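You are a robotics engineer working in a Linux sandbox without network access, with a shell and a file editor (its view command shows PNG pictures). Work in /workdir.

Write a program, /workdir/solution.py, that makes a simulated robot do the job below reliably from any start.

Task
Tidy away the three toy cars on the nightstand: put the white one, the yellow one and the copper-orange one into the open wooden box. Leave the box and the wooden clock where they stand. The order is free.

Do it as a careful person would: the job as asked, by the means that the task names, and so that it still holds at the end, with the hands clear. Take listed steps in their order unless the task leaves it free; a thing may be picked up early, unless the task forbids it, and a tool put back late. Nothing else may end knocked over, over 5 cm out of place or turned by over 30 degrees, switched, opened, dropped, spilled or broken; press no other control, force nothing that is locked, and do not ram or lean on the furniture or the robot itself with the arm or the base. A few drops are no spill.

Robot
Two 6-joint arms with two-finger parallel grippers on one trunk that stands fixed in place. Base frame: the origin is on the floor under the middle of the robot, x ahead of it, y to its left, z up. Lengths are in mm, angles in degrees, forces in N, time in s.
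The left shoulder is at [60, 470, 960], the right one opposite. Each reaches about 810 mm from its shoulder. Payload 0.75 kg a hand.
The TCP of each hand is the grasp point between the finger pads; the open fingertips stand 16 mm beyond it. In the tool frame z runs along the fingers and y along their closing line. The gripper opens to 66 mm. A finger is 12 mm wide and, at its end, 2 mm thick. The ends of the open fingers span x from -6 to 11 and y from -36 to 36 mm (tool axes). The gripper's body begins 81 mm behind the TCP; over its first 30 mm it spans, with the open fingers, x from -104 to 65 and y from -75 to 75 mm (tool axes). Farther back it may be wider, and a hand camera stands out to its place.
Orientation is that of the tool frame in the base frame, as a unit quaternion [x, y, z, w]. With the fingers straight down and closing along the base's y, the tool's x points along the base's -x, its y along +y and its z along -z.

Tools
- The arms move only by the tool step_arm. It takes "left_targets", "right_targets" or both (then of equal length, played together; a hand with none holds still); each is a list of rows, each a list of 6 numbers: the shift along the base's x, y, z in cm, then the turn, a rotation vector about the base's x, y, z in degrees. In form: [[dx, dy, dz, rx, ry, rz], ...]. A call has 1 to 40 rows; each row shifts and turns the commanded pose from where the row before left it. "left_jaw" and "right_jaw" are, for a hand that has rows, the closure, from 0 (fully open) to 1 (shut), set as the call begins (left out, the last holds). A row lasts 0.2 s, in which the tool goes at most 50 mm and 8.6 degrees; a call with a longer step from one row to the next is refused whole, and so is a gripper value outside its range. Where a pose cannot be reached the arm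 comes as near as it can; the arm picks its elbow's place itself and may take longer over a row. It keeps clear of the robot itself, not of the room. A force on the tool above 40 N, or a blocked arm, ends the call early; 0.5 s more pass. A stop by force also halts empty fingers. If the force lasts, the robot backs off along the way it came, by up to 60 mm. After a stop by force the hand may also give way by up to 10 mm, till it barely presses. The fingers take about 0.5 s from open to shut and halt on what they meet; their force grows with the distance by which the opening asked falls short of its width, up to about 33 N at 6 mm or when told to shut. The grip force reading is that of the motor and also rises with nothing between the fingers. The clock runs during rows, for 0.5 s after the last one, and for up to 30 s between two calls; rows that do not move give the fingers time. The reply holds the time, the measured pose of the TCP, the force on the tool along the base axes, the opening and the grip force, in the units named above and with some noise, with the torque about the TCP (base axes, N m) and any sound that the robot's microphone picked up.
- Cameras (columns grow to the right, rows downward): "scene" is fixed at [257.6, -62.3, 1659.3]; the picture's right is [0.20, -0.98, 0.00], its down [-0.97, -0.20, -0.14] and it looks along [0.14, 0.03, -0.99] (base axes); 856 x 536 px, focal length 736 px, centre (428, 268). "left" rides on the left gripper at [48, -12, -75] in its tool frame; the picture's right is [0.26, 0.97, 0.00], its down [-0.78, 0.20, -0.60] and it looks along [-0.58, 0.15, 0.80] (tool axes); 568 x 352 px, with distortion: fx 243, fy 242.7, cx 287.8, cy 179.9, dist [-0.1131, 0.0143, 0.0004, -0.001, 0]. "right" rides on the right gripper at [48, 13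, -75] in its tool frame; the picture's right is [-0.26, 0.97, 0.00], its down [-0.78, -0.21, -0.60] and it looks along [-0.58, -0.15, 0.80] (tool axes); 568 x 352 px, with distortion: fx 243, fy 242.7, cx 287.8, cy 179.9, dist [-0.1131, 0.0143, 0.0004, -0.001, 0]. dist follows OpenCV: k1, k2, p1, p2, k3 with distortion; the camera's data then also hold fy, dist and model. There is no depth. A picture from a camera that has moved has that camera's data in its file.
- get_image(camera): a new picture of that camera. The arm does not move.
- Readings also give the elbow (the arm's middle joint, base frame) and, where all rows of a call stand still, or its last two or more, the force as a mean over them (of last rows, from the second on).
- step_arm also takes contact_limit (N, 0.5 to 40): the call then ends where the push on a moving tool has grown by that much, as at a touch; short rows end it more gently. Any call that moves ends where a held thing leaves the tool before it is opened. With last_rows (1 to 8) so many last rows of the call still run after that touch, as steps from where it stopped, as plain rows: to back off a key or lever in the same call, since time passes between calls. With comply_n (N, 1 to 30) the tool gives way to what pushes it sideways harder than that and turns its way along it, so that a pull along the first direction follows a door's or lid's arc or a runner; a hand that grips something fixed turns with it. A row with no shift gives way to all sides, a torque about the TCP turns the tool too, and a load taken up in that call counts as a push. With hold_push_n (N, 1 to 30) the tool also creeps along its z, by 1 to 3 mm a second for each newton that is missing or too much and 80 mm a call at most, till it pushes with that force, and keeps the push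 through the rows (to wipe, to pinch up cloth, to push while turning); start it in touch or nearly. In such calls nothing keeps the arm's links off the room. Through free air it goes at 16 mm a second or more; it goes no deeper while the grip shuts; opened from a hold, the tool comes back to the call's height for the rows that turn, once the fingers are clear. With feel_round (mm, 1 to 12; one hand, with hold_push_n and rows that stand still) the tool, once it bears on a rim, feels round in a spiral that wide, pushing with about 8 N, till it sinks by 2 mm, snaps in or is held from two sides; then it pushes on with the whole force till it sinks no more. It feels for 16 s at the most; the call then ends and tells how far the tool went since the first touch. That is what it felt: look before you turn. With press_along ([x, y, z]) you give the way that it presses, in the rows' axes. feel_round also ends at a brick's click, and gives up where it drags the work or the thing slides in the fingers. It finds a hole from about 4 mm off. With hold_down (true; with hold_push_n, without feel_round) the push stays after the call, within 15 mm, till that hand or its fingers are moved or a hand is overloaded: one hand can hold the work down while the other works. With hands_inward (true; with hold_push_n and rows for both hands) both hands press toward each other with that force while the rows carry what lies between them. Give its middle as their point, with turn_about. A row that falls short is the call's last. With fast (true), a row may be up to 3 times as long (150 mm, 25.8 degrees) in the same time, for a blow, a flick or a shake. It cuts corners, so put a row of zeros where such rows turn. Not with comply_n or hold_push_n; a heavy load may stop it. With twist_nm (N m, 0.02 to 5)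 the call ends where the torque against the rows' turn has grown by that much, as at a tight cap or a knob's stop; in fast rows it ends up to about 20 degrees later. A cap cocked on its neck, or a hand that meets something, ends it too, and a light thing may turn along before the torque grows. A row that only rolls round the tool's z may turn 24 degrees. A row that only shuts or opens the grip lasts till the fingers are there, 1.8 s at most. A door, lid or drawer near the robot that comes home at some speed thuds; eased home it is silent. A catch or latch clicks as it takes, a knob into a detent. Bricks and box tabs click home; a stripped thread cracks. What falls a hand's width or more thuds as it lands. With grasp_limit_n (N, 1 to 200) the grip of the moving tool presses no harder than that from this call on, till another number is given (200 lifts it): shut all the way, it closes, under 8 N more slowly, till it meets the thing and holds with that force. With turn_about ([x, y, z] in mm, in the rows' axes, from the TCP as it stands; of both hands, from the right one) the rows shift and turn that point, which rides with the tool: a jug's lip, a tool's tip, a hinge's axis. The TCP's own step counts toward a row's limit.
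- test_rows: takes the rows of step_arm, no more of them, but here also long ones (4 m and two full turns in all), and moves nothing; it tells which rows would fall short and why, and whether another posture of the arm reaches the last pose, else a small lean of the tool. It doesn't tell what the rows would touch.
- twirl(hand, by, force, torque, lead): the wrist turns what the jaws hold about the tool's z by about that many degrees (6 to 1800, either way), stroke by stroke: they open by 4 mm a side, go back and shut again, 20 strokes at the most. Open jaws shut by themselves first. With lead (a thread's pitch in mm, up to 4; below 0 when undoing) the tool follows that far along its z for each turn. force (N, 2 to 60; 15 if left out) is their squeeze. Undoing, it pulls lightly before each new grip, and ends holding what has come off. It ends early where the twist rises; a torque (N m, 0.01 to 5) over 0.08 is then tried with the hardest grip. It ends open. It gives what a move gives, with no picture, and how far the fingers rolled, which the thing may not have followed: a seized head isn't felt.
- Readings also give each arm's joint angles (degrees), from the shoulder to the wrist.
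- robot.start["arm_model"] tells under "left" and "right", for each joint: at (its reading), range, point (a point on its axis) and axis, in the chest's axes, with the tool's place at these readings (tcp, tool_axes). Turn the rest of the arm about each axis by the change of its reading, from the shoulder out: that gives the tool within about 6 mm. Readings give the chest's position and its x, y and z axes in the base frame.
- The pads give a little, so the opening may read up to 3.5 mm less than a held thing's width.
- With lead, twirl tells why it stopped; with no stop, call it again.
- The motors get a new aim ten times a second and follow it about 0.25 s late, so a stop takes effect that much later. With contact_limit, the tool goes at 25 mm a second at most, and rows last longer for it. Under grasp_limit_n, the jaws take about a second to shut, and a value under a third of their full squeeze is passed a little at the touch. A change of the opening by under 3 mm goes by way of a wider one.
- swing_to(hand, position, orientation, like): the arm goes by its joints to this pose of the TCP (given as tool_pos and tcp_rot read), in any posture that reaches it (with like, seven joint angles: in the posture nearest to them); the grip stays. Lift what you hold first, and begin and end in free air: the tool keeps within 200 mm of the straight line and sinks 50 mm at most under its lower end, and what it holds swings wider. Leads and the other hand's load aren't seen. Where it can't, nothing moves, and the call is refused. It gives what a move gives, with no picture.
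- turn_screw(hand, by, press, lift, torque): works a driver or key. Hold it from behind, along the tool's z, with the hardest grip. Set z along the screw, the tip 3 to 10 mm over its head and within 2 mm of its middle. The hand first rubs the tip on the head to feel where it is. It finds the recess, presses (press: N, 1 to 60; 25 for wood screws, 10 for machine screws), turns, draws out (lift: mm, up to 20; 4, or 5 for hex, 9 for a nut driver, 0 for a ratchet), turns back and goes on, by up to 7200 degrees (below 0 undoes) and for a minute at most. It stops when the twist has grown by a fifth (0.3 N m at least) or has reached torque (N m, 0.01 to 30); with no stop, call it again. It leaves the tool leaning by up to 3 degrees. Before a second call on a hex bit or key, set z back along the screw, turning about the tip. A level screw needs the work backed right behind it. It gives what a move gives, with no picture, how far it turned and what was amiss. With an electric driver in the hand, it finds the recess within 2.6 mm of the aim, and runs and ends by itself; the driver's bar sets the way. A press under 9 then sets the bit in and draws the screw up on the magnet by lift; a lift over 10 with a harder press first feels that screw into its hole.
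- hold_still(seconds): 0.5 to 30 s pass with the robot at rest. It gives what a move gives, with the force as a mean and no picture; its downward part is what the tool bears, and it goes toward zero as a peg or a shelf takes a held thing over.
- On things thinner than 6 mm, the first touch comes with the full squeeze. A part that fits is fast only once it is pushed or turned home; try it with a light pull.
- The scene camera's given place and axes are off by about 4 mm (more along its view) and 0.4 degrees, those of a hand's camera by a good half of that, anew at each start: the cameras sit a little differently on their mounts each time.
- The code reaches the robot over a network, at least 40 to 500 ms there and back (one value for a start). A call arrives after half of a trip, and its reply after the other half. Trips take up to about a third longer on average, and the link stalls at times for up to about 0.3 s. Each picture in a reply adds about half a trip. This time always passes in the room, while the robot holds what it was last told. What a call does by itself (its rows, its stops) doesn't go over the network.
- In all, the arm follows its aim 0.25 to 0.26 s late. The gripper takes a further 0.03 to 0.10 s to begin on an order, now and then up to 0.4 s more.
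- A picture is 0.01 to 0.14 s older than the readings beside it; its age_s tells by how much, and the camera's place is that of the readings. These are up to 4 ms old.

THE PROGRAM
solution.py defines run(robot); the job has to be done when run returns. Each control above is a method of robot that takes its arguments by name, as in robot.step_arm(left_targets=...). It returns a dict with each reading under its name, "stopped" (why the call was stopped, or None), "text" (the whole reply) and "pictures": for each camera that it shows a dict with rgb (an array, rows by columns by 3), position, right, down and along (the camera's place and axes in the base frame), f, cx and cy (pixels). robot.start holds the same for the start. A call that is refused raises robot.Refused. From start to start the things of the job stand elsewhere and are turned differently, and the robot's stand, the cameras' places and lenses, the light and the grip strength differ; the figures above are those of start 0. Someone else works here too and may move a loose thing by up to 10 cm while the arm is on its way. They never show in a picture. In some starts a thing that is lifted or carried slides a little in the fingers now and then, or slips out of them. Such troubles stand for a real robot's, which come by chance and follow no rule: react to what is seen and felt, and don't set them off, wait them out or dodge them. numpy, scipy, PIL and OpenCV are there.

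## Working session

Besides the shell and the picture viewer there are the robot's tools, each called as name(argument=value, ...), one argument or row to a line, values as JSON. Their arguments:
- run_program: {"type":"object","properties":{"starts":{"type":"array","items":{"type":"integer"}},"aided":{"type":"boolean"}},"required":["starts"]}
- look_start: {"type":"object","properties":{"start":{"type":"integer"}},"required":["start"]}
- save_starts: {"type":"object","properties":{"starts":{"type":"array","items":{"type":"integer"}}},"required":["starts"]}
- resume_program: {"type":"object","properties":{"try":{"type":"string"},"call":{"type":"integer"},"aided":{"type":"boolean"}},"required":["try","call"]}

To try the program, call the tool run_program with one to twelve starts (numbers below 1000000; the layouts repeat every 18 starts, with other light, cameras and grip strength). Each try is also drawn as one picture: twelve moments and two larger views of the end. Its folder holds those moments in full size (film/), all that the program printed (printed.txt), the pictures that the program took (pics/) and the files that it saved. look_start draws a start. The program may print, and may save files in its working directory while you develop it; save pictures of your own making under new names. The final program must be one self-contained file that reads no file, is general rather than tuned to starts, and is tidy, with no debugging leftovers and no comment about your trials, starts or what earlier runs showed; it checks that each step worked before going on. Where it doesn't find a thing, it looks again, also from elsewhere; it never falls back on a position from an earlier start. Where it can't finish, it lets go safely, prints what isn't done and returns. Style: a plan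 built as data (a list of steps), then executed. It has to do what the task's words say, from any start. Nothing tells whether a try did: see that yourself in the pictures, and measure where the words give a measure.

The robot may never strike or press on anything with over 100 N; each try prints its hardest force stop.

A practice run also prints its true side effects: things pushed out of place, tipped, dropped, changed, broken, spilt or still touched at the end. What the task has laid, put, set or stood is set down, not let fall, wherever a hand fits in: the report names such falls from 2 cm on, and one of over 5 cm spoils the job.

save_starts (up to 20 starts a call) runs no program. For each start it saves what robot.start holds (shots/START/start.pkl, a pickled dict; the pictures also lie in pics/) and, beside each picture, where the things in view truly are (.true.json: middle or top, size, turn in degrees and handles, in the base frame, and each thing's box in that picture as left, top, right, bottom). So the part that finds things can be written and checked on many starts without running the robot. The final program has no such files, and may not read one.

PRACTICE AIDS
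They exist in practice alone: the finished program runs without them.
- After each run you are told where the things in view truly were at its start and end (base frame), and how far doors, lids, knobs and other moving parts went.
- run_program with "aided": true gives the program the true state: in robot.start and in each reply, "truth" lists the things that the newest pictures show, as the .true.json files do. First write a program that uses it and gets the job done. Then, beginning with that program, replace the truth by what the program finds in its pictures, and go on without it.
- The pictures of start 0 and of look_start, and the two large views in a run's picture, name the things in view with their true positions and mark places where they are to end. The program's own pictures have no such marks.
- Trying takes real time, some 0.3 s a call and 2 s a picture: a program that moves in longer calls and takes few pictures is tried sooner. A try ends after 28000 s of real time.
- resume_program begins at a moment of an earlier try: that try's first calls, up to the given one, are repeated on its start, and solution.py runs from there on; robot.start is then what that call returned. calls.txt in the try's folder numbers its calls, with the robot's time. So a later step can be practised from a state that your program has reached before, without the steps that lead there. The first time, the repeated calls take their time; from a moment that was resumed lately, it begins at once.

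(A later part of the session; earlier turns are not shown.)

run_program(
  starts=[200,201,202,203,204,205,206,207,208,209,210,211],
)

```text
start 200: the program ran to its end; ended at 488 s after 187 calls; force stops 0; side effects: none; picture: runs/022_start200/film.png
truly, at the start (base frame, mm): toy car middle [353.0, 71.0, 703.0], turned -166.0 degrees; wooden box middle [403.0, -182.0, 724.0], turned -73.0 degrees; toy car middle [411.0, 5.0, 703.0], turned 24.0 degrees; toy car middle [356.0, -424.0, 703.0], turned -27.0 degrees; wooden clock middle [554.0, -372.0, 791.0], turned -90.0 degrees; cage pendant middle [470.0, -130.0, 1248.0], turned -90.0 degrees; front wheel middle [333.0, 66.0, 697.0], turned to 0.0 degrees (shut 0.0, open 360.0); rear wheel middle [373.0, 76.0, 697.0], turned to 0.0 degrees (shut 0.0, open 360.0); front wheel middle [375.0, -434.0, 697.0], turned to 0.0 degrees (shut 0.0, open 360.0); rear wheel middle [392.0, -4.0, 697.0], turned to -0.0 degrees (shut 0.0, open 360.0); front wheel middle [430.0, 13.0, 697.0], turned to -0.0 degrees (shut 0.0, open 360.0); rear wheel middle [337.0, -415.0, 697.0], turned to 0.0 degrees (shut 0.0, open 360.0)
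truly, at the end (base frame, mm): toy car middle [356.0, -186.0, 711.0], turned -68.0 degrees; wooden box middle [403.0, -182.0, 724.0], turned -73.0 degrees; toy car middle [463.0, -160.0, 711.0], turned 93.0 degrees; toy car middle [416.0, -194.0, 711.0], turned 107.0 degrees; wooden clock middle [554.0, -372.0, 791.0], turned -90.0 degrees; front wheel middle [364.0, -206.0, 705.0], turned to 19.4 degrees (shut 0.0, open 360.0); rear wheel middle [427.0, -213.0, 714.0], turned to -89.0 degrees (shut 0.0, open 360.0); rear wheel middle [348.0, -167.0, 705.0], turned to -25.1 degrees (shut 0.0, open 360.0); front wheel middle [414.0, -173.0, 713.0], turned to -11.7 degrees (shut 0.0, open 360.0); rear wheel middle [464.0, -181.0, 705.0], turned to -3.2 degrees (shut 0.0, open 360.0)
truly, parts that move: front wheel turns from 0 (shut) to 360 (open) degrees: 0 at the start, 0 to 0 on the way, 0 at the end; rear wheel turns from 0 (shut) to 360 (open) degrees: 0 at the start, 0 to 0 on the way, 0 at the end; front wheel turns from 0 (shut) to 360 (open) degrees: 0 at the start, 0 to 0 on the way, 0 at the end; rear wheel turns from 0 (shut) to 360 (open) degrees: -0 at the start, -0 to -0 on the way, -0 at the end; front wheel turns from 0 (shut) to 360 (open) degrees: -0 at the start, -0 to -0 on the way, -0 at the end; rear wheel turns from 0 (shut) to 360 (open) degrees: 0 at the start, 0 to 0 on the way, 0 at the end; top nightstand drawer slides from 0 (shut) to 250 (open) mm: -0 at the start, -0 to -0 on the way, -0 at the end; middle nightstand drawer slides from 0 (shut) to 250 (open) mm: 0 at the start, 0 to 0 on the way, 0 at the end
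Trouble: the yellow car slipped out of the fingers
Trouble: the right hand got a poor grip on the yellow car
All three cars are in the box.

start 201: the program ran to its end; ended at 420 s after 182 calls; force stops 0; side effects: none; picture: runs/022_start201/film.png
truly, at the start (base frame, mm): toy car middle [420.0, -7.0, 703.0], turned 172.0 degrees; wooden box middle [388.0, -157.0, 724.0], turned -102.0 degrees; toy car middle [430.0, 48.0, 703.0], turned 12.0 degrees; toy car middle [472.0, -368.0, 703.0], turned 113.0 degrees; wooden clock middle [570.0, -372.0, 791.0], turned -90.0 degrees; front wheel middle [464.0, -349.0, 697.0], turned to 0.0 degrees (shut 0.0, open 360.0); rear wheel middle [480.0, -387.0, 697.0], turned to 0.0 degrees (shut 0.0, open 360.0); cage pendant middle [470.0, -130.0, 1248.0], turned -90.0 degrees; front wheel middle [399.0, -4.0, 697.0], turned to 0.0 degrees (shut 0.0, open 360.0); rear wheel middle [409.0, 43.0, 697.0], turned to -0.0 degrees (shut 0.0, open 360.0); rear wheel middle [441.0, -10.0, 697.0], turned to 0.0 degrees (shut 0.0, open 360.0); front wheel middle [451.0, 52.0, 697.0], turned to -0.0 degrees (shut 0.0, open 360.0)
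truly, at the end (base frame, mm): toy car middle [329.0, -138.0, 711.0], turned -76.0 degrees; wooden box middle [387.0, -157.0, 724.0], turned -102.0 degrees; toy car middle [377.0, -156.0, 711.0], turned -100.0 degrees; toy car middle [439.0, -167.0, 711.0], turned 170.0 degrees; wooden clock middle [570.0, -372.0, 791.0], turned -90.0 degrees; front wheel middle [373.0, -177.0, 705.0], turned to -2.3 degrees (shut 0.0, open 360.0); front wheel middle [334.0, -158.0, 705.0], turned to -24.5 degrees (shut 0.0, open 360.0); front wheel middle [419.0, -164.0, 705.0], turned to 14.7 degrees (shut 0.0, open 360.0); rear wheel middle [460.0, -171.0, 705.0], turned to -45.8 degrees (shut 0.0, open 360.0); rear wheel middle [380.0, -136.0, 705.0], turned to -71.7 degrees (shut 0.0, open 360.0); rear wheel middle [324.0, -118.0, 705.0], turned to -22.8 degrees (shut 0.0, open 360.0); cage pendant middle [470.0, -130.0, 1248.0], turned -90.0 degrees
truly, parts that move: front wheel turns from 0 (shut) to 360 (open) degrees: 0 at the start, 0 to 0 on the way, 0 at the end; rear wheel turns from 0 (shut) to 360 (open) degrees: 0 at the start, 0 to 0 on the way, 0 at the end; front wheel turns from 0 (shut) to 360 (open) degrees: 0 at the start, 0 to 0 on the way, 0 at the end; rear wheel turns from 0 (shut) to 360 (open) degrees: -0 at the start, -0 to -0 on the way, -0 at the end; rear wheel turns from 0 (shut) to 360 (open) degrees: 0 at the start, 0 to 0 on the way, 0 at the end; front wheel turns from 0 (shut) to 360 (open) degrees: -0 at the start, -0 to -0 on the way, -0 at the end; front wheel turns from 0 (shut) to 360 (open) degrees: 0 at the start, 0 to 0 on the way, 0 at the end; rear wheel turns from 0 (shut) to 360 (open) degrees: 0 at the start, 0 to 0 on the way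, 0 at the end
All three cars are in the box.

start 202: the program ran to its end; ended at 646 s after 243 calls; force stops 0; side effects: none; picture: runs/022_start202/film.png
truly, at the start (base frame, mm): toy car middle [314.0, -33.0, 703.0], turned 154.0 degrees; wooden box middle [497.0, -205.0, 724.0], turned 81.0 degrees; toy car middle [492.0, 70.0, 703.0], turned -175.0 degrees; toy car middle [361.0, -384.0, 703.0], turned -79.0 degrees; cage pendant middle [470.0, -130.0, 1248.0], turned -90.0 degrees; wooden clock middle [616.0, -401.0, 791.0], turned -90.0 degrees; rear wheel middle [357.0, -363.0, 697.0], turned to 0.0 degrees (shut 0.0, open 360.0); front wheel middle [365.0, -405.0, 697.0], turned to 0.0 degrees (shut 0.0, open 360.0); front wheel middle [295.0, -24.0, 697.0], turned to 0.0 degrees (shut 0.0, open 360.0); rear wheel middle [333.0, -42.0, 697.0], turned to 0.0 degrees (shut 0.0, open 360.0); front wheel middle [471.0, 68.0, 697.0], turned to -0.0 degrees (shut 0.0, open 360.0); rear wheel middle [513.0, 72.0, 697.0], turned to -0.0 degrees (shut 0.0, open 360.0)
truly, at the end (base frame, mm): toy car middle [442.0, -194.0, 711.0], turned -98.0 degrees; wooden box middle [497.0, -205.0, 724.0], turned 81.0 degrees; toy car middle [548.0, -210.0, 711.0], turned -115.0 degrees; toy car middle [492.0, -199.0, 711.0], turned -101.0 degrees; wooden clock middle [616.0, -401.0, 791.0], turned -90.0 degrees; front wheel middle [439.0, -214.0, 705.0], turned to -19.8 degrees (shut 0.0, open 360.0); front wheel middle [488.0, -220.0, 705.0], turned to -7.4 degrees (shut 0.0, open 360.0); front wheel middle [539.0, -229.0, 705.0], turned to 0.0 degrees (shut 0.0, open 360.0); rear wheel middle [445.0, -173.0, 705.0], turned to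 -3.9 degrees (shut 0.0, open 360.0)
truly, parts that move: rear wheel turns from 0 (shut) to 360 (open) degrees: 0 at the start, 0 to 0 on the way, 0 at the end; front wheel turns from 0 (shut) to 360 (open) degrees: 0 at the start, 0 to 0 on the way, 0 at the end; front wheel turns from 0 (shut) to 360 (open) degrees: 0 at the start, 0 to 0 on the way, 0 at the end; rear wheel turns from 0 (shut) to 360 (open) degrees: 0 at the start, 0 to 0 on the way, 0 at the end; front wheel turns from 0 (shut) to 360 (open) degrees: -0 at the start, -0 to -0 on the way, -0 at the end; rear wheel turns from 0 (shut) to 360 (open) degrees: -0 at the start, -0 to -0 on the way, -0 at the end; rear wheel turns from 0 (shut) to 360 (open) degrees: 0 at the start, -5.4 to 0 on the way, -3.9 at the end; front wheel turns from 0 (shut) to 360 (open) degrees: 0 at the start, -19.8 to 0 on the way, -10.2 at the end
Trouble: the white car is not where it should be
All three cars are in the box.

start 203: the program ran to its end; ended at 453 s after 189 calls; force stops 0; side effects: none; picture: runs/022_start203/film.png
truly, at the start (base frame, mm): toy car middle [300.0, 39.0, 703.0], turned -136.0 degrees; wooden box middle [414.0, -141.0, 724.0], turned 95.0 degrees; toy car middle [466.0, 46.0, 703.0], turned -56.0 degrees; toy car middle [437.0, -394.0, 703.0], turned 36.0 degrees; cage pendant middle [470.0, -130.0, 1248.0], turned -90.0 degrees; rear wheel middle [315.0, 54.0, 697.0], turned to 0.0 degrees (shut 0.0, open 360.0); front wheel middle [285.0, 24.0, 697.0], turned to 0.0 degrees (shut 0.0, open 360.0); rear wheel middle [454.0, 63.0, 697.0], turned to -0.0 degrees (shut 0.0, open 360.0); front wheel middle [478.0, 29.0, 697.0], turned to -0.0 degrees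 (shut 0.0, open 360.0); rear wheel middle [420.0, -406.0, 697.0], turned to 0.0 degrees (shut 0.0, open 360.0); front wheel middle [454.0, -382.0, 697.0], turned to 0.0 degrees (shut 0.0, open 360.0); wooden clock middle [616.0, -327.0, 791.0], turned -90.0 degrees
truly, at the end (base frame, mm): toy car middle [411.0, -136.0, 711.0], turned -112.0 degrees; wooden box middle [414.0, -141.0, 724.0], turned 95.0 degrees; toy car middle [476.0, -157.0, 711.0], turned 142.0 degrees; toy car middle [357.0, -145.0, 711.0], turned 104.0 degrees; wooden clock middle [616.0, -327.0, 791.0], turned -90.0 degrees; rear wheel middle [362.0, -165.0, 705.0], turned to -3.2 degrees (shut 0.0, open 360.0); front wheel middle [403.0, -155.0, 705.0], turned to -0.3 degrees (shut 0.0, open 360.0); front wheel middle [352.0, -125.0, 705.0], turned to 26.1 degrees (shut 0.0, open 360.0); rear wheel middle [493.0, -170.0, 705.0], turned to -78.4 degrees (shut 0.0, open 360.0); front wheel middle [460.0, -144.0, 705.0], turned to 44.0 degrees (shut 0.0, open 360.0); cage pendant middle [470.0, -130.0, 1248.0], turned -90.0 degrees
truly, parts that move: rear wheel turns from 0 (shut) to 360 (open) degrees: 0 at the start, 0 to 0 on the way, 0 at the end; front wheel turns from 0 (shut) to 360 (open) degrees: 0 at the start, 0 to 0 on the way, 0 at the end; rear wheel turns from 0 (shut) to 360 (open) degrees: -0 at the start, -0 to -0 on the way, -0 at the end; front wheel turns from 0 (shut) to 360 (open) degrees: -0 at the start, -0 to -0 on the way, -0 at the end; rear wheel turns from 0 (shut) to 360 (open) degrees: 0 at the start, 0 to 0 on the way, 0 at the end; front wheel turns from 0 (shut) to 360 (open) degrees: 0 at the start, 0 to 0 on the way, 0 at the end; top nightstand drawer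 slides from 0 (shut) to 250 (open) mm: -0 at the start, -0 to -0 on the way, -0 at the end; middle nightstand drawer slides from 0 (shut) to 250 (open) mm: 0 at the start, 0 to 0 on the way, 0 at the end
All three cars are in the box.

start 204: the program ran to its end; ended at 687 s after 275 calls; force stops 0; side effects: none; picture: runs/022_start204/film.png
truly, at the start (base frame, mm): toy car middle [393.0, 9.0, 703.0], turned 48.0 degrees; wooden box middle [418.0, -136.0, 724.0], turned 104.0 degrees; toy car middle [516.0, 77.0, 703.0], turned -18.0 degrees; toy car middle [574.0, -287.0, 703.0], turned 99.0 degrees; wooden clock middle [666.0, -312.0, 791.0], turned -90.0 degrees; cage pendant middle [520.0, -130.0, 1248.0], turned -90.0 degrees; rear wheel middle [577.0, -308.0, 697.0], turned to 0.0 degrees (shut 0.0, open 360.0); front wheel middle [571.0, -266.0, 697.0], turned to 0.0 degrees (shut 0.0, open 360.0); front wheel middle [407.0, 24.0, 697.0], turned to 0.0 degrees (shut 0.0, open 360.0); rear wheel middle [379.0, -7.0, 697.0], turned to 0.0 degrees (shut 0.0, open 360.0); rear wheel middle [496.0, 83.0, 697.0], turned to -0.0 degrees (shut 0.0, open 360.0); front wheel middle [536.0, 71.0, 697.0], turned to -0.0 degrees (shut 0.0, open 360.0)
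truly, at the end (base frame, mm): toy car middle [416.0, -133.0, 711.0], turned -51.0 degrees; wooden box middle [418.0, -136.0, 724.0], turned 104.0 degrees; toy car middle [465.0, -121.0, 711.0], turned -67.0 degrees; toy car middle [365.0, -163.0, 707.0], turned 79.0 degrees; rear wheel middle [361.0, -183.0, 713.0], turned to -111.5 degrees (shut 0.0, open 360.0)
truly, parts that move: rear wheel turns from 0 (shut) to 360 (open) degrees: 0 at the start, 0 to 0 on the way, 0 at the end; front wheel turns from 0 (shut) to 360 (open) degrees: 0 at the start, 0 to 0 on the way, 0 at the end; front wheel turns from 0 (shut) to 360 (open) degrees: 0 at the start, 0 to 0 on the way, 0 at the end; rear wheel turns from 0 (shut) to 360 (open) degrees: 0 at the start, 0 to 0 on the way, 0 at the end; rear wheel turns from 0 (shut) to 360 (open) degrees: -0 at the start, -0 to -0 on the way, -0 at the end; front wheel turns from 0 (shut) to 360 (open) degrees: -0 at the start, -0 to -0 on the way, -0 at the end; front wheel turns from 0 (shut) to 360 (open) degrees: 0 at the start, -84.2 to 0.3 on the way, -84.2 at the end; rear wheel turns from 0 (shut) to 360 (open) degrees: 0 at the start, -112 to 0 on the way, -111.5 at the end
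Trouble: the copper car slipped out of the fingers
Trouble: the copper car slipped out of the fingers
Trouble: the box is not where it should be
Trouble: the right hand got a poor grip on the yellow car
All three cars are in the box.

start 205: the program ran to its end; ended at 895 s after 305 calls; force stops 0; side effects: none; picture: runs/022_start205/film.png
truly, at the start (base frame, mm): toy car middle [354.0, -84.0, 703.0], turned 108.0 degrees; wooden box middle [514.0, -128.0, 724.0], turned -16.0 degrees; toy car middle [518.0, 57.0, 703.0], turned -61.0 degrees; toy car middle [521.0, -307.0, 703.0], turned -161.0 degrees; wooden clock middle [616.0, -340.0, 791.0], turned -90.0 degrees; front wheel middle [501.0, -314.0, 697.0], turned to 0.0 degrees (shut 0.0, open 360.0); rear wheel middle [541.0, -300.0, 697.0], turned to 0.0 degrees (shut 0.0, open 360.0); cage pendant middle [470.0, -130.0, 1248.0], turned -90.0 degrees; front wheel middle [347.0, -64.0, 697.0], turned to 0.0 degrees (shut 0.0, open 360.0); rear wheel middle [508.0, 75.0, 697.0], turned to -0.0 degrees (shut 0.0, open 360.0); rear wheel middle [361.0, -104.0, 697.0], turned to 0.0 degrees (shut 0.0, open 360.0); front wheel middle [528.0, 39.0, 697.0], turned to -0.0 degrees (shut 0.0, open 360.0)
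truly, at the end (base frame, mm): toy car middle [532.0, -129.0, 711.0], turned 161.0 degrees; wooden box middle [514.0, -128.0, 724.0], turned -16.0 degrees; toy car middle [621.0, 8.0, 703.0], turned 178.0 degrees; toy car middle [485.0, -166.0, 711.0], turned 86.0 degrees; wooden clock middle [616.0, -340.0, 791.0], turned -90.0 degrees
truly, parts that move: front wheel turns from 0 (shut) to 360 (open) degrees: 0 at the start, 0 to 0 on the way, 0 at the end; rear wheel turns from 0 (shut) to 360 (open) degrees: 0 at the start, 0 to 0 on the way, 0 at the end; front wheel turns from 0 (shut) to 360 (open) degrees: 0 at the start, 0 to 0 on the way, -0 at the end; rear wheel turns from 0 (shut) to 360 (open) degrees: -0 at the start, -0 to -0 on the way, -0 at the end; rear wheel turns from 0 (shut) to 360 (open) degrees: 0 at the start, 0 to 0 on the way, 0 at the end; front wheel turns from 0 (shut) to 360 (open) degrees: -0 at the start, -0 to -0 on the way, -0 at the end; front wheel turns from 0 (shut) to 360 (open) degrees: 0 at the start, 0 to 959.6 on the way, 532.5 at the end; rear wheel turns from 0 (shut) to 360 (open) degrees: 0 at the start, -78.6 to 949.1 on the way, 6.7 at the end
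Trouble: the white car is not where it should be
Trouble: the yellow car is not where it should be
Trouble: the copper car slipped out of the fingers
Trouble: the left hand got a poor grip on the copper car
Trouble: the left hand got a poor grip on the copper car
Trouble: the copper car slipped out of the fingers
Trouble: the left hand did not get hold of the copper car
Not done. Cars not seen in the box: copper.

start 206: the program ran to its end; ended at 1010 s after 324 calls; force stops 0; side effects: keepsake box was pushed out of place; picture: runs/022_start206/film.png
truly, at the start (base frame, mm): toy car middle [319.0, 64.0, 703.0], turned 165.0 degrees; wooden box middle [432.0, -162.0, 724.0], turned 116.0 degrees; toy car middle [561.0, 46.0, 703.0], turned -166.0 degrees; toy car middle [478.0, -415.0, 703.0], turned -37.0 degrees; wooden clock middle [616.0, -323.0, 791.0], turned -90.0 degrees; rear wheel middle [339.0, 58.0, 697.0], turned to 0.0 degrees (shut 0.0, open 360.0); cage pendant middle [470.0, -130.0, 1248.0], turned -90.0 degrees; front wheel middle [299.0, 70.0, 697.0], turned to 0.0 degrees (shut 0.0, open 360.0); rear wheel middle [461.0, -402.0, 697.0], turned to 0.0 degrees (shut 0.0, open 360.0); front wheel middle [495.0, -428.0, 697.0], turned to 0.0 degrees (shut 0.0, open 360.0); front wheel middle [541.0, 41.0, 697.0], turned to -0.0 degrees (shut 0.0, open 360.0); rear wheel middle [581.0, 51.0, 697.0], turned to -0.0 degrees (shut 0.0, open 360.0)
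truly, at the end (base frame, mm): toy car middle [383.0, -183.0, 711.0], turned -100.0 degrees; wooden box middle [379.0, -190.0, 724.0], turned 93.0 degrees; toy car middle [437.0, -210.0, 711.0], turned -19.0 degrees; toy car middle [326.0, -197.0, 707.0], turned -84.0 degrees; front wheel middle [328.0, -218.0, 712.0], turned to 24.0 degrees (shut 0.0, open 360.0); wooden clock middle [604.0, -360.0, 791.0], turned -64.0 degrees; front wheel middle [379.0, -203.0, 705.0], turned to 36.3 degrees (shut 0.0, open 360.0); rear wheel middle [324.0, -176.0, 713.0], turned to -18.7 degrees (shut 0.0, open 360.0); rear wheel middle [418.0, -203.0, 705.0], turned to -110.0 degrees (shut 0.0, open 360.0); front wheel middle [457.0, -217.0, 705.0], turned to 332.2 degrees (shut 0.0, open 360.0); rear wheel middle [386.0, -162.0, 705.0], turned to -25.1 degrees (shut 0.0, open 360.0); cage pendant middle [475.0, -132.0, 1248.0], turned -83.0 degrees
truly, parts that move: rear wheel turns from 0 (shut) to 360 (open) degrees: 0 at the start, 0 to 0 on the way, 0 at the end; front wheel turns from 0 (shut) to 360 (open) degrees: 0 at the start, 0 to 0 on the way, 0 at the end; rear wheel turns from 0 (shut) to 360 (open) degrees: 0 at the start, 0 to 0 on the way, 0 at the end; front wheel turns from 0 (shut) to 360 (open) degrees: 0 at the start, 0 to 0 on the way, 0 at the end; front wheel turns from 0 (shut) to 360 (open) degrees: -0 at the start, -2.1 to -0 on the way, -2.1 at the end; rear wheel turns from 0 (shut) to 360 (open) degrees: -0 at the start, -0 to -0 on the way, -0 at the end; top nightstand drawer slides from 0 (shut) to 250 (open) mm: -0 at the start, -0 to -0 on the way, -0 at the end; middle nightstand drawer slides from 0 (shut) to 250 (open) mm: 0 at the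 start, 0 to 0 on the way, 0 at the end
Trouble: the yellow car slipped out of the fingers
Trouble: the right hand got a poor grip on the yellow car
Trouble: the white car slipped out of the fingers
Trouble: the copper car slipped out of the fingers
Trouble: the right arm has no clear way
Trouble: the right arm has no clear way
Trouble: the right arm has no clear way
Trouble: the right arm has no clear way
Trouble: the right arm has no clear way
Trouble: the box is not where it should be
Trouble: the right arm has no clear way
Trouble: the right arm has no clear way
All three cars are in the box.

start 207: the program ran to its end; ended at 571 s after 201 calls; force stops 0; side effects: none; picture: runs/022_start207/film.png
truly, at the start (base frame, mm): toy car middle [254.0, 357.0, 703.0], turned -141.0 degrees; wooden box middle [439.0, 202.0, 724.0], turned 101.0 degrees; toy car middle [411.0, 409.0, 703.0], turned -148.0 degrees; toy car middle [588.0, 70.0, 703.0], turned -152.0 degrees; front wheel middle [237.0, 344.0, 697.0], turned to 0.0 degrees (shut 0.0, open 360.0); rear wheel middle [270.0, 370.0, 697.0], turned to 0.0 degrees (shut 0.0, open 360.0); cage pendant middle [459.0, 276.0, 1248.0], turned -45.0 degrees; front wheel middle [569.0, 60.0, 697.0], turned to 0.0 degrees (shut 0.0, open 360.0); front wheel middle [394.0, 398.0, 697.0], turned to -0.0 degrees (shut 0.0, open 360.0); rear wheel middle [429.0, 420.0, 697.0], turned to -0.0 degrees (shut 0.0, open 360.0)
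truly, at the end (base frame, mm): toy car middle [415.0, 172.0, 711.0], turned 17.0 degrees; wooden box middle [437.0, 200.0, 724.0], turned 101.0 degrees; toy car middle [390.0, 216.0, 711.0], turned -133.0 degrees; toy car middle [597.0, 63.0, 703.0], turned -137.0 degrees; cage pendant middle [459.0, 276.0, 1248.0], turned -45.0 degrees
truly, parts that move: front wheel turns from 0 (shut) to 360 (open) degrees: 0 at the start, 0 to 0 on the way, 0 at the end; rear wheel turns from 0 (shut) to 360 (open) degrees: 0 at the start, 0 to 0 on the way, 0 at the end; front wheel turns from 0 (shut) to 360 (open) degrees: 0 at the start, 0 to 0 on the way, 0 at the end; front wheel turns from 0 (shut) to 360 (open) degrees: -0 at the start, -0 to -0 on the way, -0 at the end; rear wheel turns from 0 (shut) to 360 (open) degrees: -0 at the start, -0 to -0 on the way, -0 at the end; rear wheel turns from 0 (shut) to 360 (open) degrees: 0 at the start, 0 to 0 on the way, -0 at the end; top nightstand drawer slides from 0 (shut) to 250 (open) mm: -0 at the start, -0 to -0 on the way, -0 at the end; rear wheel turns from 0 (shut) to 360 (open) degrees: 0 at the start, 0 to 0 on the way, 0 at the end
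Trouble: the right arm does not follow its path
Trouble: the left hand got a poor grip on the yellow car
Not done. Cars not seen in the box: yellow.

start 208: the program ran to its end; ended at 514 s after 197 calls; force stops 0; side effects: none; picture: runs/022_start208/film.png
truly, at the start (base frame, mm): toy car middle [329.0, 24.0, 703.0], turned -108.0 degrees; wooden box middle [344.0, -190.0, 724.0], turned 0.0 degrees; toy car middle [457.0, 41.0, 703.0], turned -38.0 degrees; toy car middle [479.0, -284.0, 703.0], turned 36.0 degrees; cage pendant middle [470.0, -130.0, 1248.0], turned -90.0 degrees; wooden clock middle [570.0, -372.0, 791.0], turned -90.0 degrees; front wheel middle [323.0, 4.0, 697.0], turned to 0.0 degrees (shut 0.0, open 360.0); rear wheel middle [335.0, 44.0, 697.0], turned to 0.0 degrees (shut 0.0, open 360.0); rear wheel middle [462.0, -297.0, 697.0], turned to 0.0 degrees (shut 0.0, open 360.0); front wheel middle [496.0, -272.0, 697.0], turned to 0.0 degrees (shut 0.0, open 360.0); rear wheel middle [440.0, 54.0, 697.0], turned to -0.0 degrees (shut 0.0, open 360.0); front wheel middle [474.0, 28.0, 697.0], turned to -0.0 degrees (shut 0.0, open 360.0)
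truly, at the end (base frame, mm): toy car middle [354.0, -242.0, 711.0], turned -175.0 degrees; wooden box middle [344.0, -190.0, 724.0], turned 0.0 degrees; toy car middle [350.0, -131.0, 711.0], turned 18.0 degrees; toy car middle [359.0, -187.0, 711.0], turned -171.0 degrees; front wheel middle [333.0, -244.0, 705.0], turned to -23.6 degrees (shut 0.0, open 360.0); wooden clock middle [570.0, -371.0, 791.0], turned -92.0 degrees; rear wheel middle [375.0, -240.0, 705.0], turned to -56.0 degrees (shut 0.0, open 360.0); cage pendant middle [470.0, -130.0, 1248.0], turned -90.0 degrees; front wheel middle [338.0, -191.0, 705.0], turned to -12.5 degrees (shut 0.0, open 360.0); rear wheel middle [330.0, -138.0, 705.0], turned to 21.5 degrees (shut 0.0, open 360.0)
truly, parts that move: front wheel turns from 0 (shut) to 360 (open) degrees: 0 at the start, 0 to 0 on the way, 0 at the end; rear wheel turns from 0 (shut) to 360 (open) degrees: 0 at the start, 0 to 0 on the way, 0 at the end; rear wheel turns from 0 (shut) to 360 (open) degrees: 0 at the start, 0 to 0 on the way, 0 at the end; front wheel turns from 0 (shut) to 360 (open) degrees: 0 at the start, 0 to 0 on the way, 0 at the end; rear wheel turns from 0 (shut) to 360 (open) degrees: -0 at the start, -0 to -0 on the way, -0 at the end; front wheel turns from 0 (shut) to 360 (open) degrees: -0 at the start, -0 to -0 on the way, -0 at the end; rear wheel turns from 0 (shut) to 360 (open) degrees: 0 at the start, 0 to 0 on the way, 0 at the end; front wheel turns from 0 (shut) to 360 (open) degrees: 0 at the start, 0 to 0 on the way, 0 at the end
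All three cars are in the box.

start 209: the program ran to its end; ended at 451 s after 185 calls; force stops 0; side effects: none; picture: runs/022_start209/film.png
truly, at the start (base frame, mm): toy car middle [304.0, 5.0, 703.0], turned -98.0 degrees; wooden box middle [402.0, -223.0, 724.0], turned 81.0 degrees; toy car middle [464.0, 31.0, 703.0], turned -124.0 degrees; toy car middle [472.0, -346.0, 703.0], turned 12.0 degrees; cage pendant middle [470.0, -130.0, 1248.0], turned -90.0 degrees; wooden clock middle [566.0, -372.0, 791.0], turned -90.0 degrees; rear wheel middle [451.0, -350.0, 697.0], turned to 0.0 degrees (shut 0.0, open 360.0); front wheel middle [492.0, -342.0, 697.0], turned to 0.0 degrees (shut 0.0, open 360.0); rear wheel middle [307.0, 26.0, 697.0], turned to 0.0 degrees (shut 0.0, open 360.0); front wheel middle [301.0, -16.0, 697.0], turned to 0.0 degrees (shut 0.0, open 360.0); front wheel middle [452.0, 14.0, 697.0], turned to -0.0 degrees (shut 0.0, open 360.0); rear wheel middle [476.0, 48.0, 697.0], turned to -0.0 degrees (shut 0.0, open 360.0)
truly, at the end (base frame, mm): toy car middle [363.0, -212.0, 711.0], turned 88.0 degrees; wooden box middle [404.0, -223.0, 724.0], turned 81.0 degrees; toy car middle [465.0, -231.0, 711.0], turned -104.0 degrees; toy car middle [417.0, -217.0, 711.0], turned 81.0 degrees; wooden clock middle [566.0, -372.0, 791.0], turned -90.0 degrees; rear wheel middle [362.0, -233.0, 705.0], turned to -35.2 degrees (shut 0.0, open 360.0); rear wheel middle [413.0, -238.0, 705.0], turned to 2.5 degrees (shut 0.0, open 360.0); front wheel middle [460.0, -251.0, 705.0], turned to -3.9 degrees (shut 0.0, open 360.0); front wheel middle [363.0, -191.0, 705.0], turned to 12.5 degrees (shut 0.0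, open 360.0); front wheel middle [420.0, -196.0, 705.0], turned to 25.6 degrees (shut 0.0, open 360.0); rear wheel middle [470.0, -210.0, 705.0], turned to -30.5 degrees (shut 0.0, open 360.0); cage pendant middle [470.0, -130.0, 1248.0], turned -90.0 degrees
truly, parts that move: rear wheel turns from 0 (shut) to 360 (open) degrees: 0 at the start, 0 to 0 on the way, 0 at the end; front wheel turns from 0 (shut) to 360 (open) degrees: 0 at the start, 0 to 0 on the way, 0 at the end; rear wheel turns from 0 (shut) to 360 (open) degrees: 0 at the start, 0 to 0 on the way, 0 at the end; front wheel turns from 0 (shut) to 360 (open) degrees: 0 at the start, 0 to 0 on the way, 0 at the end; front wheel turns from 0 (shut) to 360 (open) degrees: -0 at the start, -0 to -0 on the way, -0 at the end; rear wheel turns from 0 (shut) to 360 (open) degrees: -0 at the start, -0 to -0 on the way, -0 at the end; rear wheel turns from 0 (shut) to 360 (open) degrees: 0 at the start, 0 to 0 on the way, 0 at the end; front wheel turns from 0 (shut) to 360 (open) degrees: 0 at the start, 0 to 0 on the way, 0 at the end
All three cars are in the box.

start 210: the program ran to its end; ended at 840 s after 322 calls; force stops 0; side effects: none; picture: runs/022_start210/film.png
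truly, at the start (base frame, mm): toy car middle [390.0, 80.0, 703.0], turned -15.0 degrees; wooden box middle [455.0, -85.0, 724.0], turned 76.0 degrees; toy car middle [492.0, 51.0, 703.0], turned -154.0 degrees; toy car middle [464.0, -313.0, 703.0], turned 149.0 degrees; wooden clock middle [616.0, -324.0, 791.0], turned -90.0 degrees; rear wheel middle [482.0, -324.0, 697.0], turned to 0.0 degrees (shut 0.0, open 360.0); front wheel middle [446.0, -302.0, 697.0], turned to 0.0 degrees (shut 0.0, open 360.0); cage pendant middle [470.0, -130.0, 1248.0], turned -90.0 degrees; rear wheel middle [370.0, 85.0, 697.0], turned to 0.0 degrees (shut 0.0, open 360.0); front wheel middle [410.0, 74.0, 697.0], turned to 0.0 degrees (shut 0.0, open 360.0); front wheel middle [473.0, 42.0, 697.0], turned to -0.0 degrees (shut 0.0, open 360.0); rear wheel middle [511.0, 60.0, 697.0], turned to -0.0 degrees (shut 0.0, open 360.0)
truly, at the end (base frame, mm): toy car middle [465.0, -105.0, 711.0], turned 130.0 degrees; wooden box middle [455.0, -85.0, 724.0], turned 76.0 degrees; toy car middle [518.0, -75.0, 711.0], turned -169.0 degrees; toy car middle [406.0, -54.0, 711.0], turned -104.0 degrees; wooden clock middle [616.0, -324.0, 791.0], turned -90.0 degrees
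truly, parts that move: rear wheel turns from 0 (shut) to 360 (open) degrees: 0 at the start, 0 to 1.3 on the way, 1.3 at the end; front wheel turns from 0 (shut) to 360 (open) degrees: 0 at the start, 0 to 0.2 on the way, 0.2 at the end; rear wheel turns from 0 (shut) to 360 (open) degrees: 0 at the start, 0 to 0 on the way, 0 at the end; front wheel turns from 0 (shut) to 360 (open) degrees: 0 at the start, 0 to 0 on the way, 0 at the end; front wheel turns from 0 (shut) to 360 (open) degrees: -0 at the start, -0 to -0 on the way, -0 at the end; rear wheel turns from 0 (shut) to 360 (open) degrees: -0 at the start, -0 to -0 on the way, -0 at the end; top nightstand drawer slides from 0 (shut) to 250 (open) mm: -0 at the start, -0 to -0 on the way, -0 at the end; middle nightstand drawer slides from 0 (shut) to 250 (open) mm: 0 at the start, 0 to 0 on the way, 0 at the end
Trouble: the white car slipped out of the fingers
Trouble: the white car slipped out of the fingers
All three cars are in the box.

start 211: the program ran to its end; ended at 710 s after 266 calls; force stops 0; side effects: none; picture: runs/022_start211/film.png
truly, at the start (base frame, mm): toy car middle [327.0, 43.0, 703.0], turned 123.0 degrees; wooden box middle [460.0, -86.0, 724.0], turned -94.0 degrees; toy car middle [432.0, 40.0, 703.0], turned -51.0 degrees; toy car middle [479.0, -428.0, 703.0], turned -105.0 degrees; cage pendant middle [470.0, -130.0, 1248.0], turned -90.0 degrees; wooden clock middle [616.0, -335.0, 791.0], turned -90.0 degrees; rear wheel middle [484.0, -408.0, 697.0], turned to 0.0 degrees (shut 0.0, open 360.0); front wheel middle [315.0, 61.0, 697.0], turned to 0.0 degrees (shut 0.0, open 360.0); rear wheel middle [339.0, 25.0, 697.0], turned to 0.0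 degrees (shut 0.0, open 360.0); front wheel middle [474.0, -448.0, 697.0], turned to 0.0 degrees (shut 0.0, open 360.0); rear wheel middle [419.0, 56.0, 697.0], turned to -0.0 degrees (shut 0.0, open 360.0); front wheel middle [445.0, 24.0, 697.0], turned to -0.0 degrees (shut 0.0, open 360.0)
truly, at the end (base frame, mm): toy car middle [430.0, -56.0, 711.0], turned 13.0 degrees; wooden box middle [459.0, -84.0, 724.0], turned -94.0 degrees; toy car middle [517.0, -81.0, 711.0], turned -179.0 degrees; toy car middle [413.0, -109.0, 711.0], turned 170.0 degrees
truly, parts that move: rear wheel turns from 0 (shut) to 360 (open) degrees: 0 at the start, 0 to 0 on the way, 0 at the end; front wheel turns from 0 (shut) to 360 (open) degrees: 0 at the start, 0 to 0 on the way, 0 at the end; rear wheel turns from 0 (shut) to 360 (open) degrees: 0 at the start, 0 to 0 on the way, 0 at the end; front wheel turns from 0 (shut) to 360 (open) degrees: 0 at the start, 0 to 0 on the way, 0 at the end; rear wheel turns from 0 (shut) to 360 (open) degrees: -0 at the start, -0 to -0 on the way, -0 at the end; front wheel turns from 0 (shut) to 360 (open) degrees: -0 at the start, -0 to -0 on the way, -0 at the end; top nightstand drawer slides from 0 (shut) to 250 (open) mm: -0 at the start, -0 to -0 on the way, -0 at the end; middle nightstand drawer slides from 0 (shut) to 250 (open) mm: 0 at the start, 0 to 0 on the way, 0 at the end
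All three cars are in the box.
```

View /workdir/runs/022_start206/film.png

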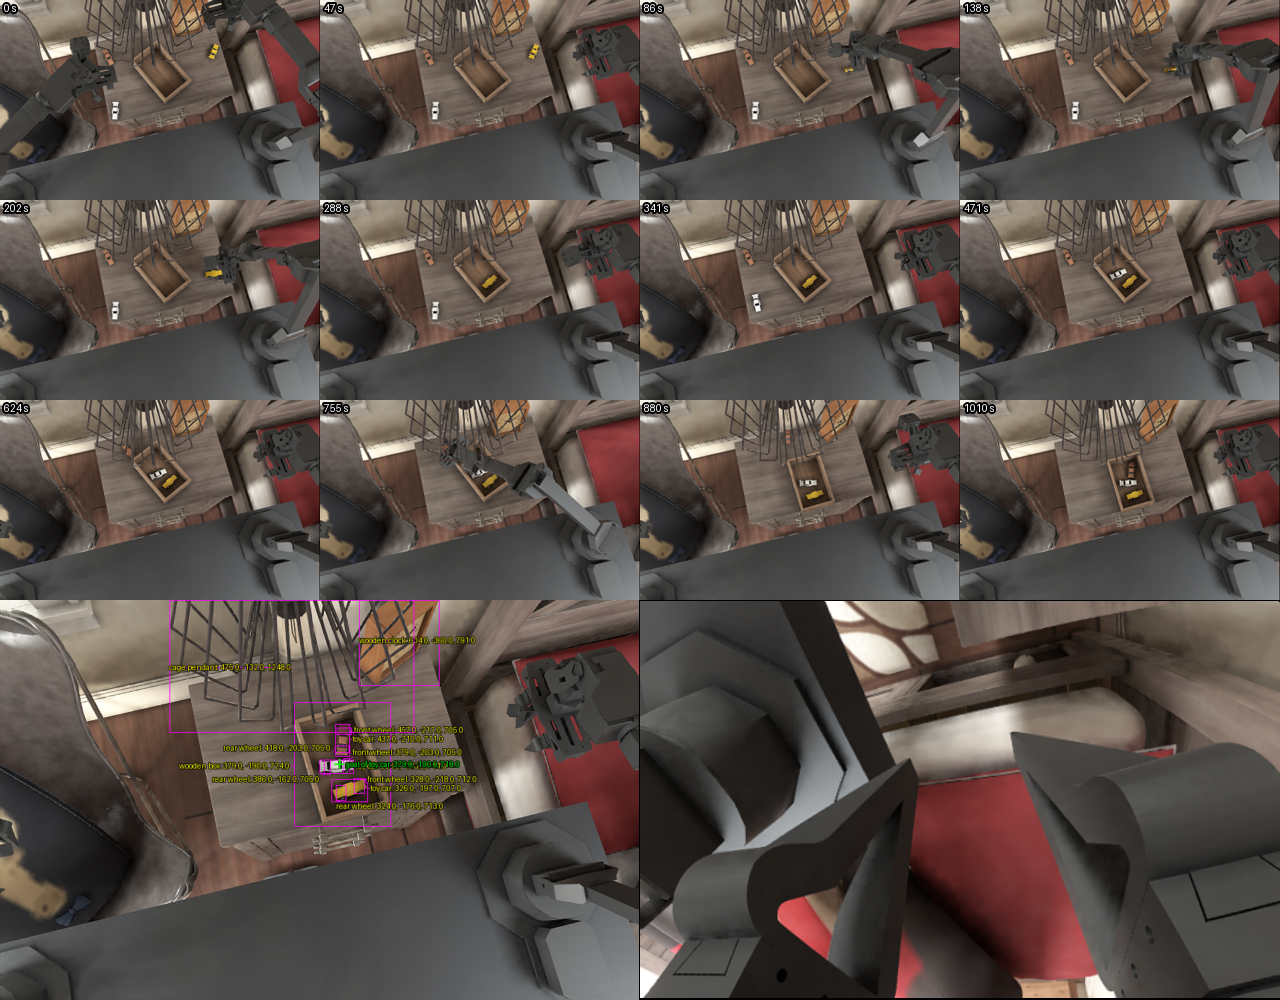

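```bash
cd /workdir/runs/022_start206; ls; ls pics | wc -l; ls film; head -c 1500 calls.txt; echo; wc calls.txt; cat ../../dev/hook.py
```

```text
calls.txt
film
film.png
pics
printed.txt
solution.py
86
00_0s.png
01_47s.png
02_86s.png
03_138s.png
04_202s.png
05_288s.png
06_341s.png
07_471s.png
08_624s.png
09_755s.png
10_880s.png
11_1010s.png
1 0.2 s get_image
2 7.5 s step_arm
3 10.4 s step_arm
4 14.5 s step_arm
5 17.2 s step_arm
6 17.4 s get_image
7 21.4 s get_image
8 46.5 s step_arm
9 51.2 s step_arm
10 54.1 s step_arm
11 57.0 s step_arm
12 59.7 s step_arm
13 59.9 s get_image
14 64.1 s step_arm
15 64.3 s get_image
16 67.4 s step_arm
17 68.3 s step_arm
18 69.2 s step_arm
19 70.1 s step_arm
20 71.0 s step_arm
21 71.9 s step_arm
22 72.8 s step_arm
23 73.7 s step_arm
24 74.6 s step_arm
25 75.5 s step_arm
26 77.3 s step_arm
27 79.0 s step_arm
28 84.0 s step_arm
29 85.5 s hold_still
30 89.5 s step_arm
31 91.8 s step_arm
32 92.0 s get_image
33 116.5 s step_arm
34 120.8 s step_arm
35 123.3 s step_arm
36 123.5 s get_image
37 130.9 s step_arm
38 131.1 s get_image
39 138.2 s step_arm
40 139.1 s step_arm
41 140.0 s step_arm
42 140.9 s step_arm
43 141.8 s step_arm
44 142.7 s step_arm
45 143.6 s step_arm
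46 144.6 s step_arm
47 145.5 s step_arm
48 146.4 s step_arm
49 148.1 s step_arm
50 148.3 s get_image
51 153.0 s step_arm
52 154.5 s step_arm
53 157.9 s step_arm
54 162.8 s step_arm
55 163.0 s get_image
56 188.1 s step_arm
57 191.4 s step_arm
58 194.3 s step_arm
59 197.2 s step_arm
60 197.4 s get_image
61 201.6 s step_arm
62 201.8 s get_image
63 204.7 s step_arm
64 205.6 s step_arm
65 206.5 s step_arm
66 207.4 s step_arm
67 208.3 s step_arm
68 209.2 s step_arm
69 210.1 s step_arm
70 211.0 s step_arm
71 211.9 s step_arm
72 212.9 s step_arm
73 214.6 s step_arm
74 216.5 s step_arm
75 221.5 s step_arm
76 223.8 s step_arm
77 224.0 
 324 1296 6710 calls.txt


# ======== DEV ONLY ========
import pickle as _pk, time as _tm, traceback as _tb
cv2.setNumThreads(1)
_LOG = []; _OUT = []; _T0 = _tm.time(); _STATE = {'n': 0, 't': 0, 'truth': None}
def _p(*a):
    _OUT.append(f"[{_STATE['n']:3d} {_STATE['t']:4.0f}s {_tm.time()-_T0:4.0f}r] " + ' '.join(str(x) for x in a))
def _f(P):
    return 'None' if P is None else f"({P[0,3]:.0f},{P[1,3]:.0f},{P[2,3]:.0f}|{yaw_of(P):.0f})"
def _true(P, key):
    T = [t for t in (_STATE['truth'] or []) if key in t['name']]
    if T and P is not None: return min(T, key=lambda t: np.hypot(*(P[:2, 3] - t['centre'][:2])))
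def _err(P, key):
    t = _true(P, key)
    return '' if not t else f"err({P[0,3]-t['centre'][0]:.0f},{P[1,3]-t['centre'][1]:.0f}|{wrap(yaw_of(P)-t['yaw']-90*(key=='clock'),180):.0f})"
class _Robot:
    def __init__(s, r):
        s.r = r; s.start = r.start; s.Refused = r.Refused
        if len(r.start.get('pictures', {})) < 3 or 'arm_model' not in r.start:
            old = _pk.load(open('/workdir/runs/017_start82/log.pkl', 'rb'))[0][2]
            s.start = dict(r.hold_still(seconds=0.5), arm_model=r.start.get('arm_model', old['arm_model']))
            s.start['pictures'] = {c: r.get_image(camera=c)['pictures'][c] for c in ('left', 'right', 'scene')}
        _LOG.append(('start', {}, s.start)); _STATE['truth'] = r.start.get('truth')
    def __getattr__(s, name):
        def call(**kw):
            rep = getattr(s.r, name)(**kw); _STATE['n'] += 1; _STATE['t'] = rep.get('t', _STATE['t'])
            if name == 'get_image': _STATE['truth'] = rep.get('truth')
            job = _STATE.get('job')
            extra = dict(step=_STATE.get('step'))
            if name == 'get_image' and job is not None:
                extra.update(world=None if job.world is None else _pk.loads(_pk.dumps(vars(job.world))), drift=job.hands['left'].arm.drift,
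                             hands={n: dict(tool=h.tool, gap=h.gap, car=h.car, load=h.load, joints=h.joints, offsets=h.offsets) for n, h in job.hands.items()})
            _LOG.append((name, dict(kw, **extra), rep))
            if rep.get('stopped'): _p('STOPPED', rep['stopped'])
            if 'sound' in rep.get('text', '').lower(): _p('SOUND', [l for l in rep['text'].split('\n') if 'sound' in l.lower()])
            return rep
        return call
def _wrap(owner, name, after):
    g = globals(); fn = g[name] if owner is None else getattr(owner, name)
    def w(*a, **k):
        t = _tm.time(); r = fn(*a, **k); after(r, a, k, _tm.time() - t); return r
    w.__name__ = name
    if owner is None: g[name] = w
    else: setattr(owner, name, w)
def _clr(sp, q, gap, load=None):
    m, r = sp.arm.balls(q, gap)
    if load is not None: m = np.concatenate([m, place(sp.arm.tool(q) @ load, CAR_BALLS[:, :3])], -2); r = np.r_[r, [14] * 4]
    D = [(f(local(P, m)) - r).min() for P, f, _ in sp.obstacles]
    if sp.world.box is None: D.insert(1, 999)
    return f"L{D[0]:.0f} B{D[1]:.0f} K{D[3]:.0f} C{min(D[6:-7]+[999]):.0f} o{min([D[2]]+D[4:6]+D[-7:]):.0f} J{joint_room(q).min():.0f}"
_wrap(None, 'find_room', lambda r, a, k, t: _p(f' room {_f(r[0].lamp)} {_err(r[0].lamp,"pend")} stand {_f(r[0].stand)} {r[1]:.2f}'))
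_wrap(None, 'find_box', lambda r, a, k, t: _p(f' box {_f(r[0])} {_err(r[0],"box")} {r[1]:.2f}'))
_wrap(None, 'find_clock', lambda r, a, k, t: _p(f' clock {_f(r[0])} {_err(r[0],"clock")} {r[1]:.2f}'))
_wrap(None, 'find_cars', lambda r, a, k, t: _p(f' cars r{a[5]}', *[f'{n[0]} {_f(c)} {_err(c,"toy")} {s:.2f};' for n, (c, s) in r.items()]))
_wrap(Job, 'sight', lambda r, a, k, t: _p(f' sighted {_f(r)} {_err(r,"toy")} in tool', local(a[1].tool, r[:3, 3]).round(1)))
_wrap(None, 'settle_box', lambda r, a, k, t: _p(f' sighted box {k} {_f(r)} {_err(r,"box")} rim {rim_score(a[0], r):.2f} n {len(shown_strokes(a[0], r, BOX_STROKES))} moved', (r - a[1])[:3, 3].round(), 'tilt', np.degrees(r[:2, 2]).round(1)))
_wrap(None, 'reconcile', lambda r, a, k, t: _p('  cal drift', list(a[0])[0].arm.drift[:2].round(), *[h.offsets.round(1) for h in a[0]], 'rms', np.round([np.sqrt((s.misses() ** 2).mean()) for s in a[1]], 1)[-8:]))
_sc = settle_car
def settle_car(view, world, name, pose, roll, spread, blurs, ground=1.0):
    r = _sc(view, world, name, pose, roll, spread, blurs, ground)
    if len(spread) == 4 and ground == FAINT_GROUND: _p(f'  FAINT {r[1]:.2f}')
    if len(spread) == 5:
        d = inverse(pose) @ r[0]; _p(f'  load {r[1]:.2f} moved', d[:3, 3].round(1), f'yaw {yaw_of(d):.0f} pitch {np.degrees(np.arcsin(-d[2,0])):.0f}', _err(r[0], 'toy'))
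    return r
_wrap(Space, 'route', lambda r, a, k, t: _p(f' route {a[0].arm.name[0]} {"ok" if r[1] else "BAD"} {_clr(a[0], r[0], a[3], a[4])} peak {a[0].risk(r[0], *a[3:]).max():.2f} to {a[0].arm.tool(r[0][-1])[:3,3].round()}'))
_wrap(Hand, 'follow', lambda r, a, k, t: _p('   off', (a[0].tool - a[0].arm.tool(a[1][-1]))[:3, 3].round(1), (a[0].joints - a[1][-1]).round(1), 'gap', a[0].gap))
def _touch(r, a, k, t):
    n = a[0].name; z = []
    for name, kw, rep in _LOG[::-1]:
        if name != 'step_arm' or len(kw[n + '_targets']) != 1: break
        z.append((-rep[n + '_tool_pos'][2], rep[n + '_force'][2]))
    z = np.array(z[::-1]); _p('   touch', r, f'z {a[0].tool[2, 3]:.1f}', ' '.join(f'{d:.1f}/{f:.0f}' for d, f in zip(np.diff(z[:, 0]), z[1:, 1])))
_wrap(Hand, 'touch', _touch)
_wrap(Hand, 'set_gap', lambda r, a, k, t: _p('   gap' if a[1] else '   shut', a[1], '->', a[0].gap, '' if a[1] else np.subtract(_LOG[-1][2][a[0].name + '_tool_pos'], _LOG[-2][2][a[0].name + '_tool_pos']).round(1)))
_wrap(None, 'choose_move', lambda r, a, k, t: _p('MOVE', r and f'{r.car} {r.hand} cost {r.cost:.2f} skew {wrap(np.degrees(np.arctan2(r.grip[1,1],r.grip[0,1]))-90-yaw_of(a[0].world.cars[r.car]),180):.0f} roll {np.degrees(np.arcsin(r.grip[2,1])):.0f} tilt {r.tilt:.0f}->{r.rest.tilts:.0f} grip {_f(r.grip)} rest {_f(r.rest.spots)} {"BOX" if a[0].world.in_box(r.rest.spots[:3,3]) else "TOW" if r.overhang else "relay"}'))
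def _placed(r, a, k, t):
    job, hand, move = a; c = _true(job.world.cars[move.car], 'toy'); b = _true(job.world.box, 'box')
    if c and b and move.car in job.done:
        B = standing(*b['centre'], b['yaw']); B = B @ turn(2, 180 * (B[:3, 0] @ job.world.box[:3, 0] < 0)); want = local(job.world.box, move.rest.spots[:3, 3])[:2]
        _p('  PLACED wanted', want.round(), 'error', (local(B, np.array(c['centre']))[:2] - want).round(1), 'yaw', round(wrap(c['yaw'] - yaw_of(move.rest.spots), 180)))
_wrap(Job, 'confirm', _placed)
_execute = execute
def execute(job, plan):
    _STATE['job'] = job
    def steps():
        for action, *arguments in plan:
            _STATE['step'] = action.__name__
            _p(action.__name__, *[f'gripz {x.grip[2,3]:.1f} restz {x.rest.tools[2,3]:.1f} tilt {x.tilt:.0f}->{x.rest.tilts:.0f} cost {x.rest.costs:.2f}' for x in arguments if isinstance(x, Move) and action.__name__ in ('grip', 'set_down')])
            yield action, *arguments
    return _execute(job, steps())
_print = print
def print(*a):
    _p('PRINT', *a); _print(*a)
_run = run
def run(robot):
    np.set_printoptions(suppress=True, linewidth=200)
    try:
        _run(_Robot(robot))
    except Exception:
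        _p(_tb.format_exc()); _print(_tb.format_exc()[-1500:])
    finally:
        _p('end'); open('trace.txt', 'w').write('\n'.join(_OUT) + '\n'); _pk.dump(_LOG, open('log.pkl', 'wb'))
```

```bash
cd /workdir/runs/022_start206; sed -n 195,300p calls.txt | awk '{printf "%s:%s:%s  ", $1,$2,substr($4,1,4)} NR%8==0{print ""}'; echo; ls pics | grep png | tr '\n' ' '; cat printed.txt
```

```text
195:528.5:step  196:531.9:step  197:533.4:hold  198:537.1:step  199:540.2:step  200:540.5:get_  201:562.3:step  202:568.6:get_  
203:590.1:step  204:595.9:get_  205:618.0:step  206:624.0:get_  207:645.7:step  208:652.1:get_  209:674.0:step  210:679.8:get_  
211:702.5:step  212:707.3:step  213:710.6:step  214:713.9:step  215:717.2:step  216:720.5:step  217:723.6:step  218:723.8:get_  
219:735.2:step  220:738.1:step  221:739.2:step  222:739.4:get_  223:748.4:step  224:749.5:step  225:750.4:step  226:751.5:step  
227:752.4:step  228:753.3:step  229:754.2:step  230:755.1:step  231:756.0:step  232:757.7:step  233:758.8:step  234:759.7:step  
235:760.6:step  236:761.6:step  237:762.5:step  238:763.5:step  239:764.4:step  240:765.3:step  241:767.0:step  242:768.5:step  
243:775.7:step  244:779.0:step  245:782.3:step  246:785.6:step  247:788.9:step  248:792.2:step  249:795.6:step  250:795.8:get_  
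251:798.7:step  252:812.5:step  253:813.4:step  254:814.4:step  255:815.2:step  256:816.1:step  257:817.0:step  258:818.0:step  
259:818.9:step  260:819.8:step  261:820.7:step  262:821.6:step  263:822.5:step  264:823.5:step  265:824.4:step  266:826.1:step  
267:827.8:step  268:832.4:step  269:835.1:step  270:835.3:get_  271:853.5:step  272:856.8:step  273:859.5:step  274:859.7:get_  
275:875.0:step  276:880.2:step  277:885.1:step  278:888.2:step  279:891.3:step  280:891.5:get_  281:897.3:step  282:897.5:get_  
283:900.8:step  284:901.7:step  285:902.6:step  286:903.5:step  287:904.4:step  288:905.4:step  289:906.3:step  290:907.1:step  
291:908.0:step  292:909.0:step  293:909.9:step  294:910.8:step  295:912.5:step  296:914.0:step  297:919.2:step  298:922.3:step  
299:925.5:step  300:928.6:step  
000_left.png 000_right.png 000_scene.png 001_scene.png 008_scene.png 009_scene.png 018_right.png 020_right.png 042_scene.png 048_right.png 051_right.png 065_right.png 072_scene.png 078_right.png 081_right.png 097_right.png 117_scene.png 123_right.png 126_right.png 151_scene.png 159_right.png 162_right.png 184_right.png 206_right.png 209_scene.png 216_left.png 218_left.png 234_scene.png 236_scene.png 238_scene.png 240_scene.png 242_scene.png 244_scene.png 253_right.png 257_right.png 287_right.png 307_scene.png 311_right.png 318_right.png 320_right.png 340_right.png 357_scene.png 361_left.png Trouble: the yellow car slipped out of the fingers
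Trouble: the right hand got a poor grip on the yellow car
Trouble: the white car slipped out of the fingers
Trouble: the copper car slipped out of the fingers
Trouble: the right arm has no clear way
Trouble: the right arm has no clear way
Trouble: the right arm has no clear way
Trouble: the right arm has no clear way
Trouble: the right arm has no clear way
Trouble: the box is not where it should be
Trouble: the right arm has no clear way
Trouble: the right arm has no clear way
All three cars are in the box.
```

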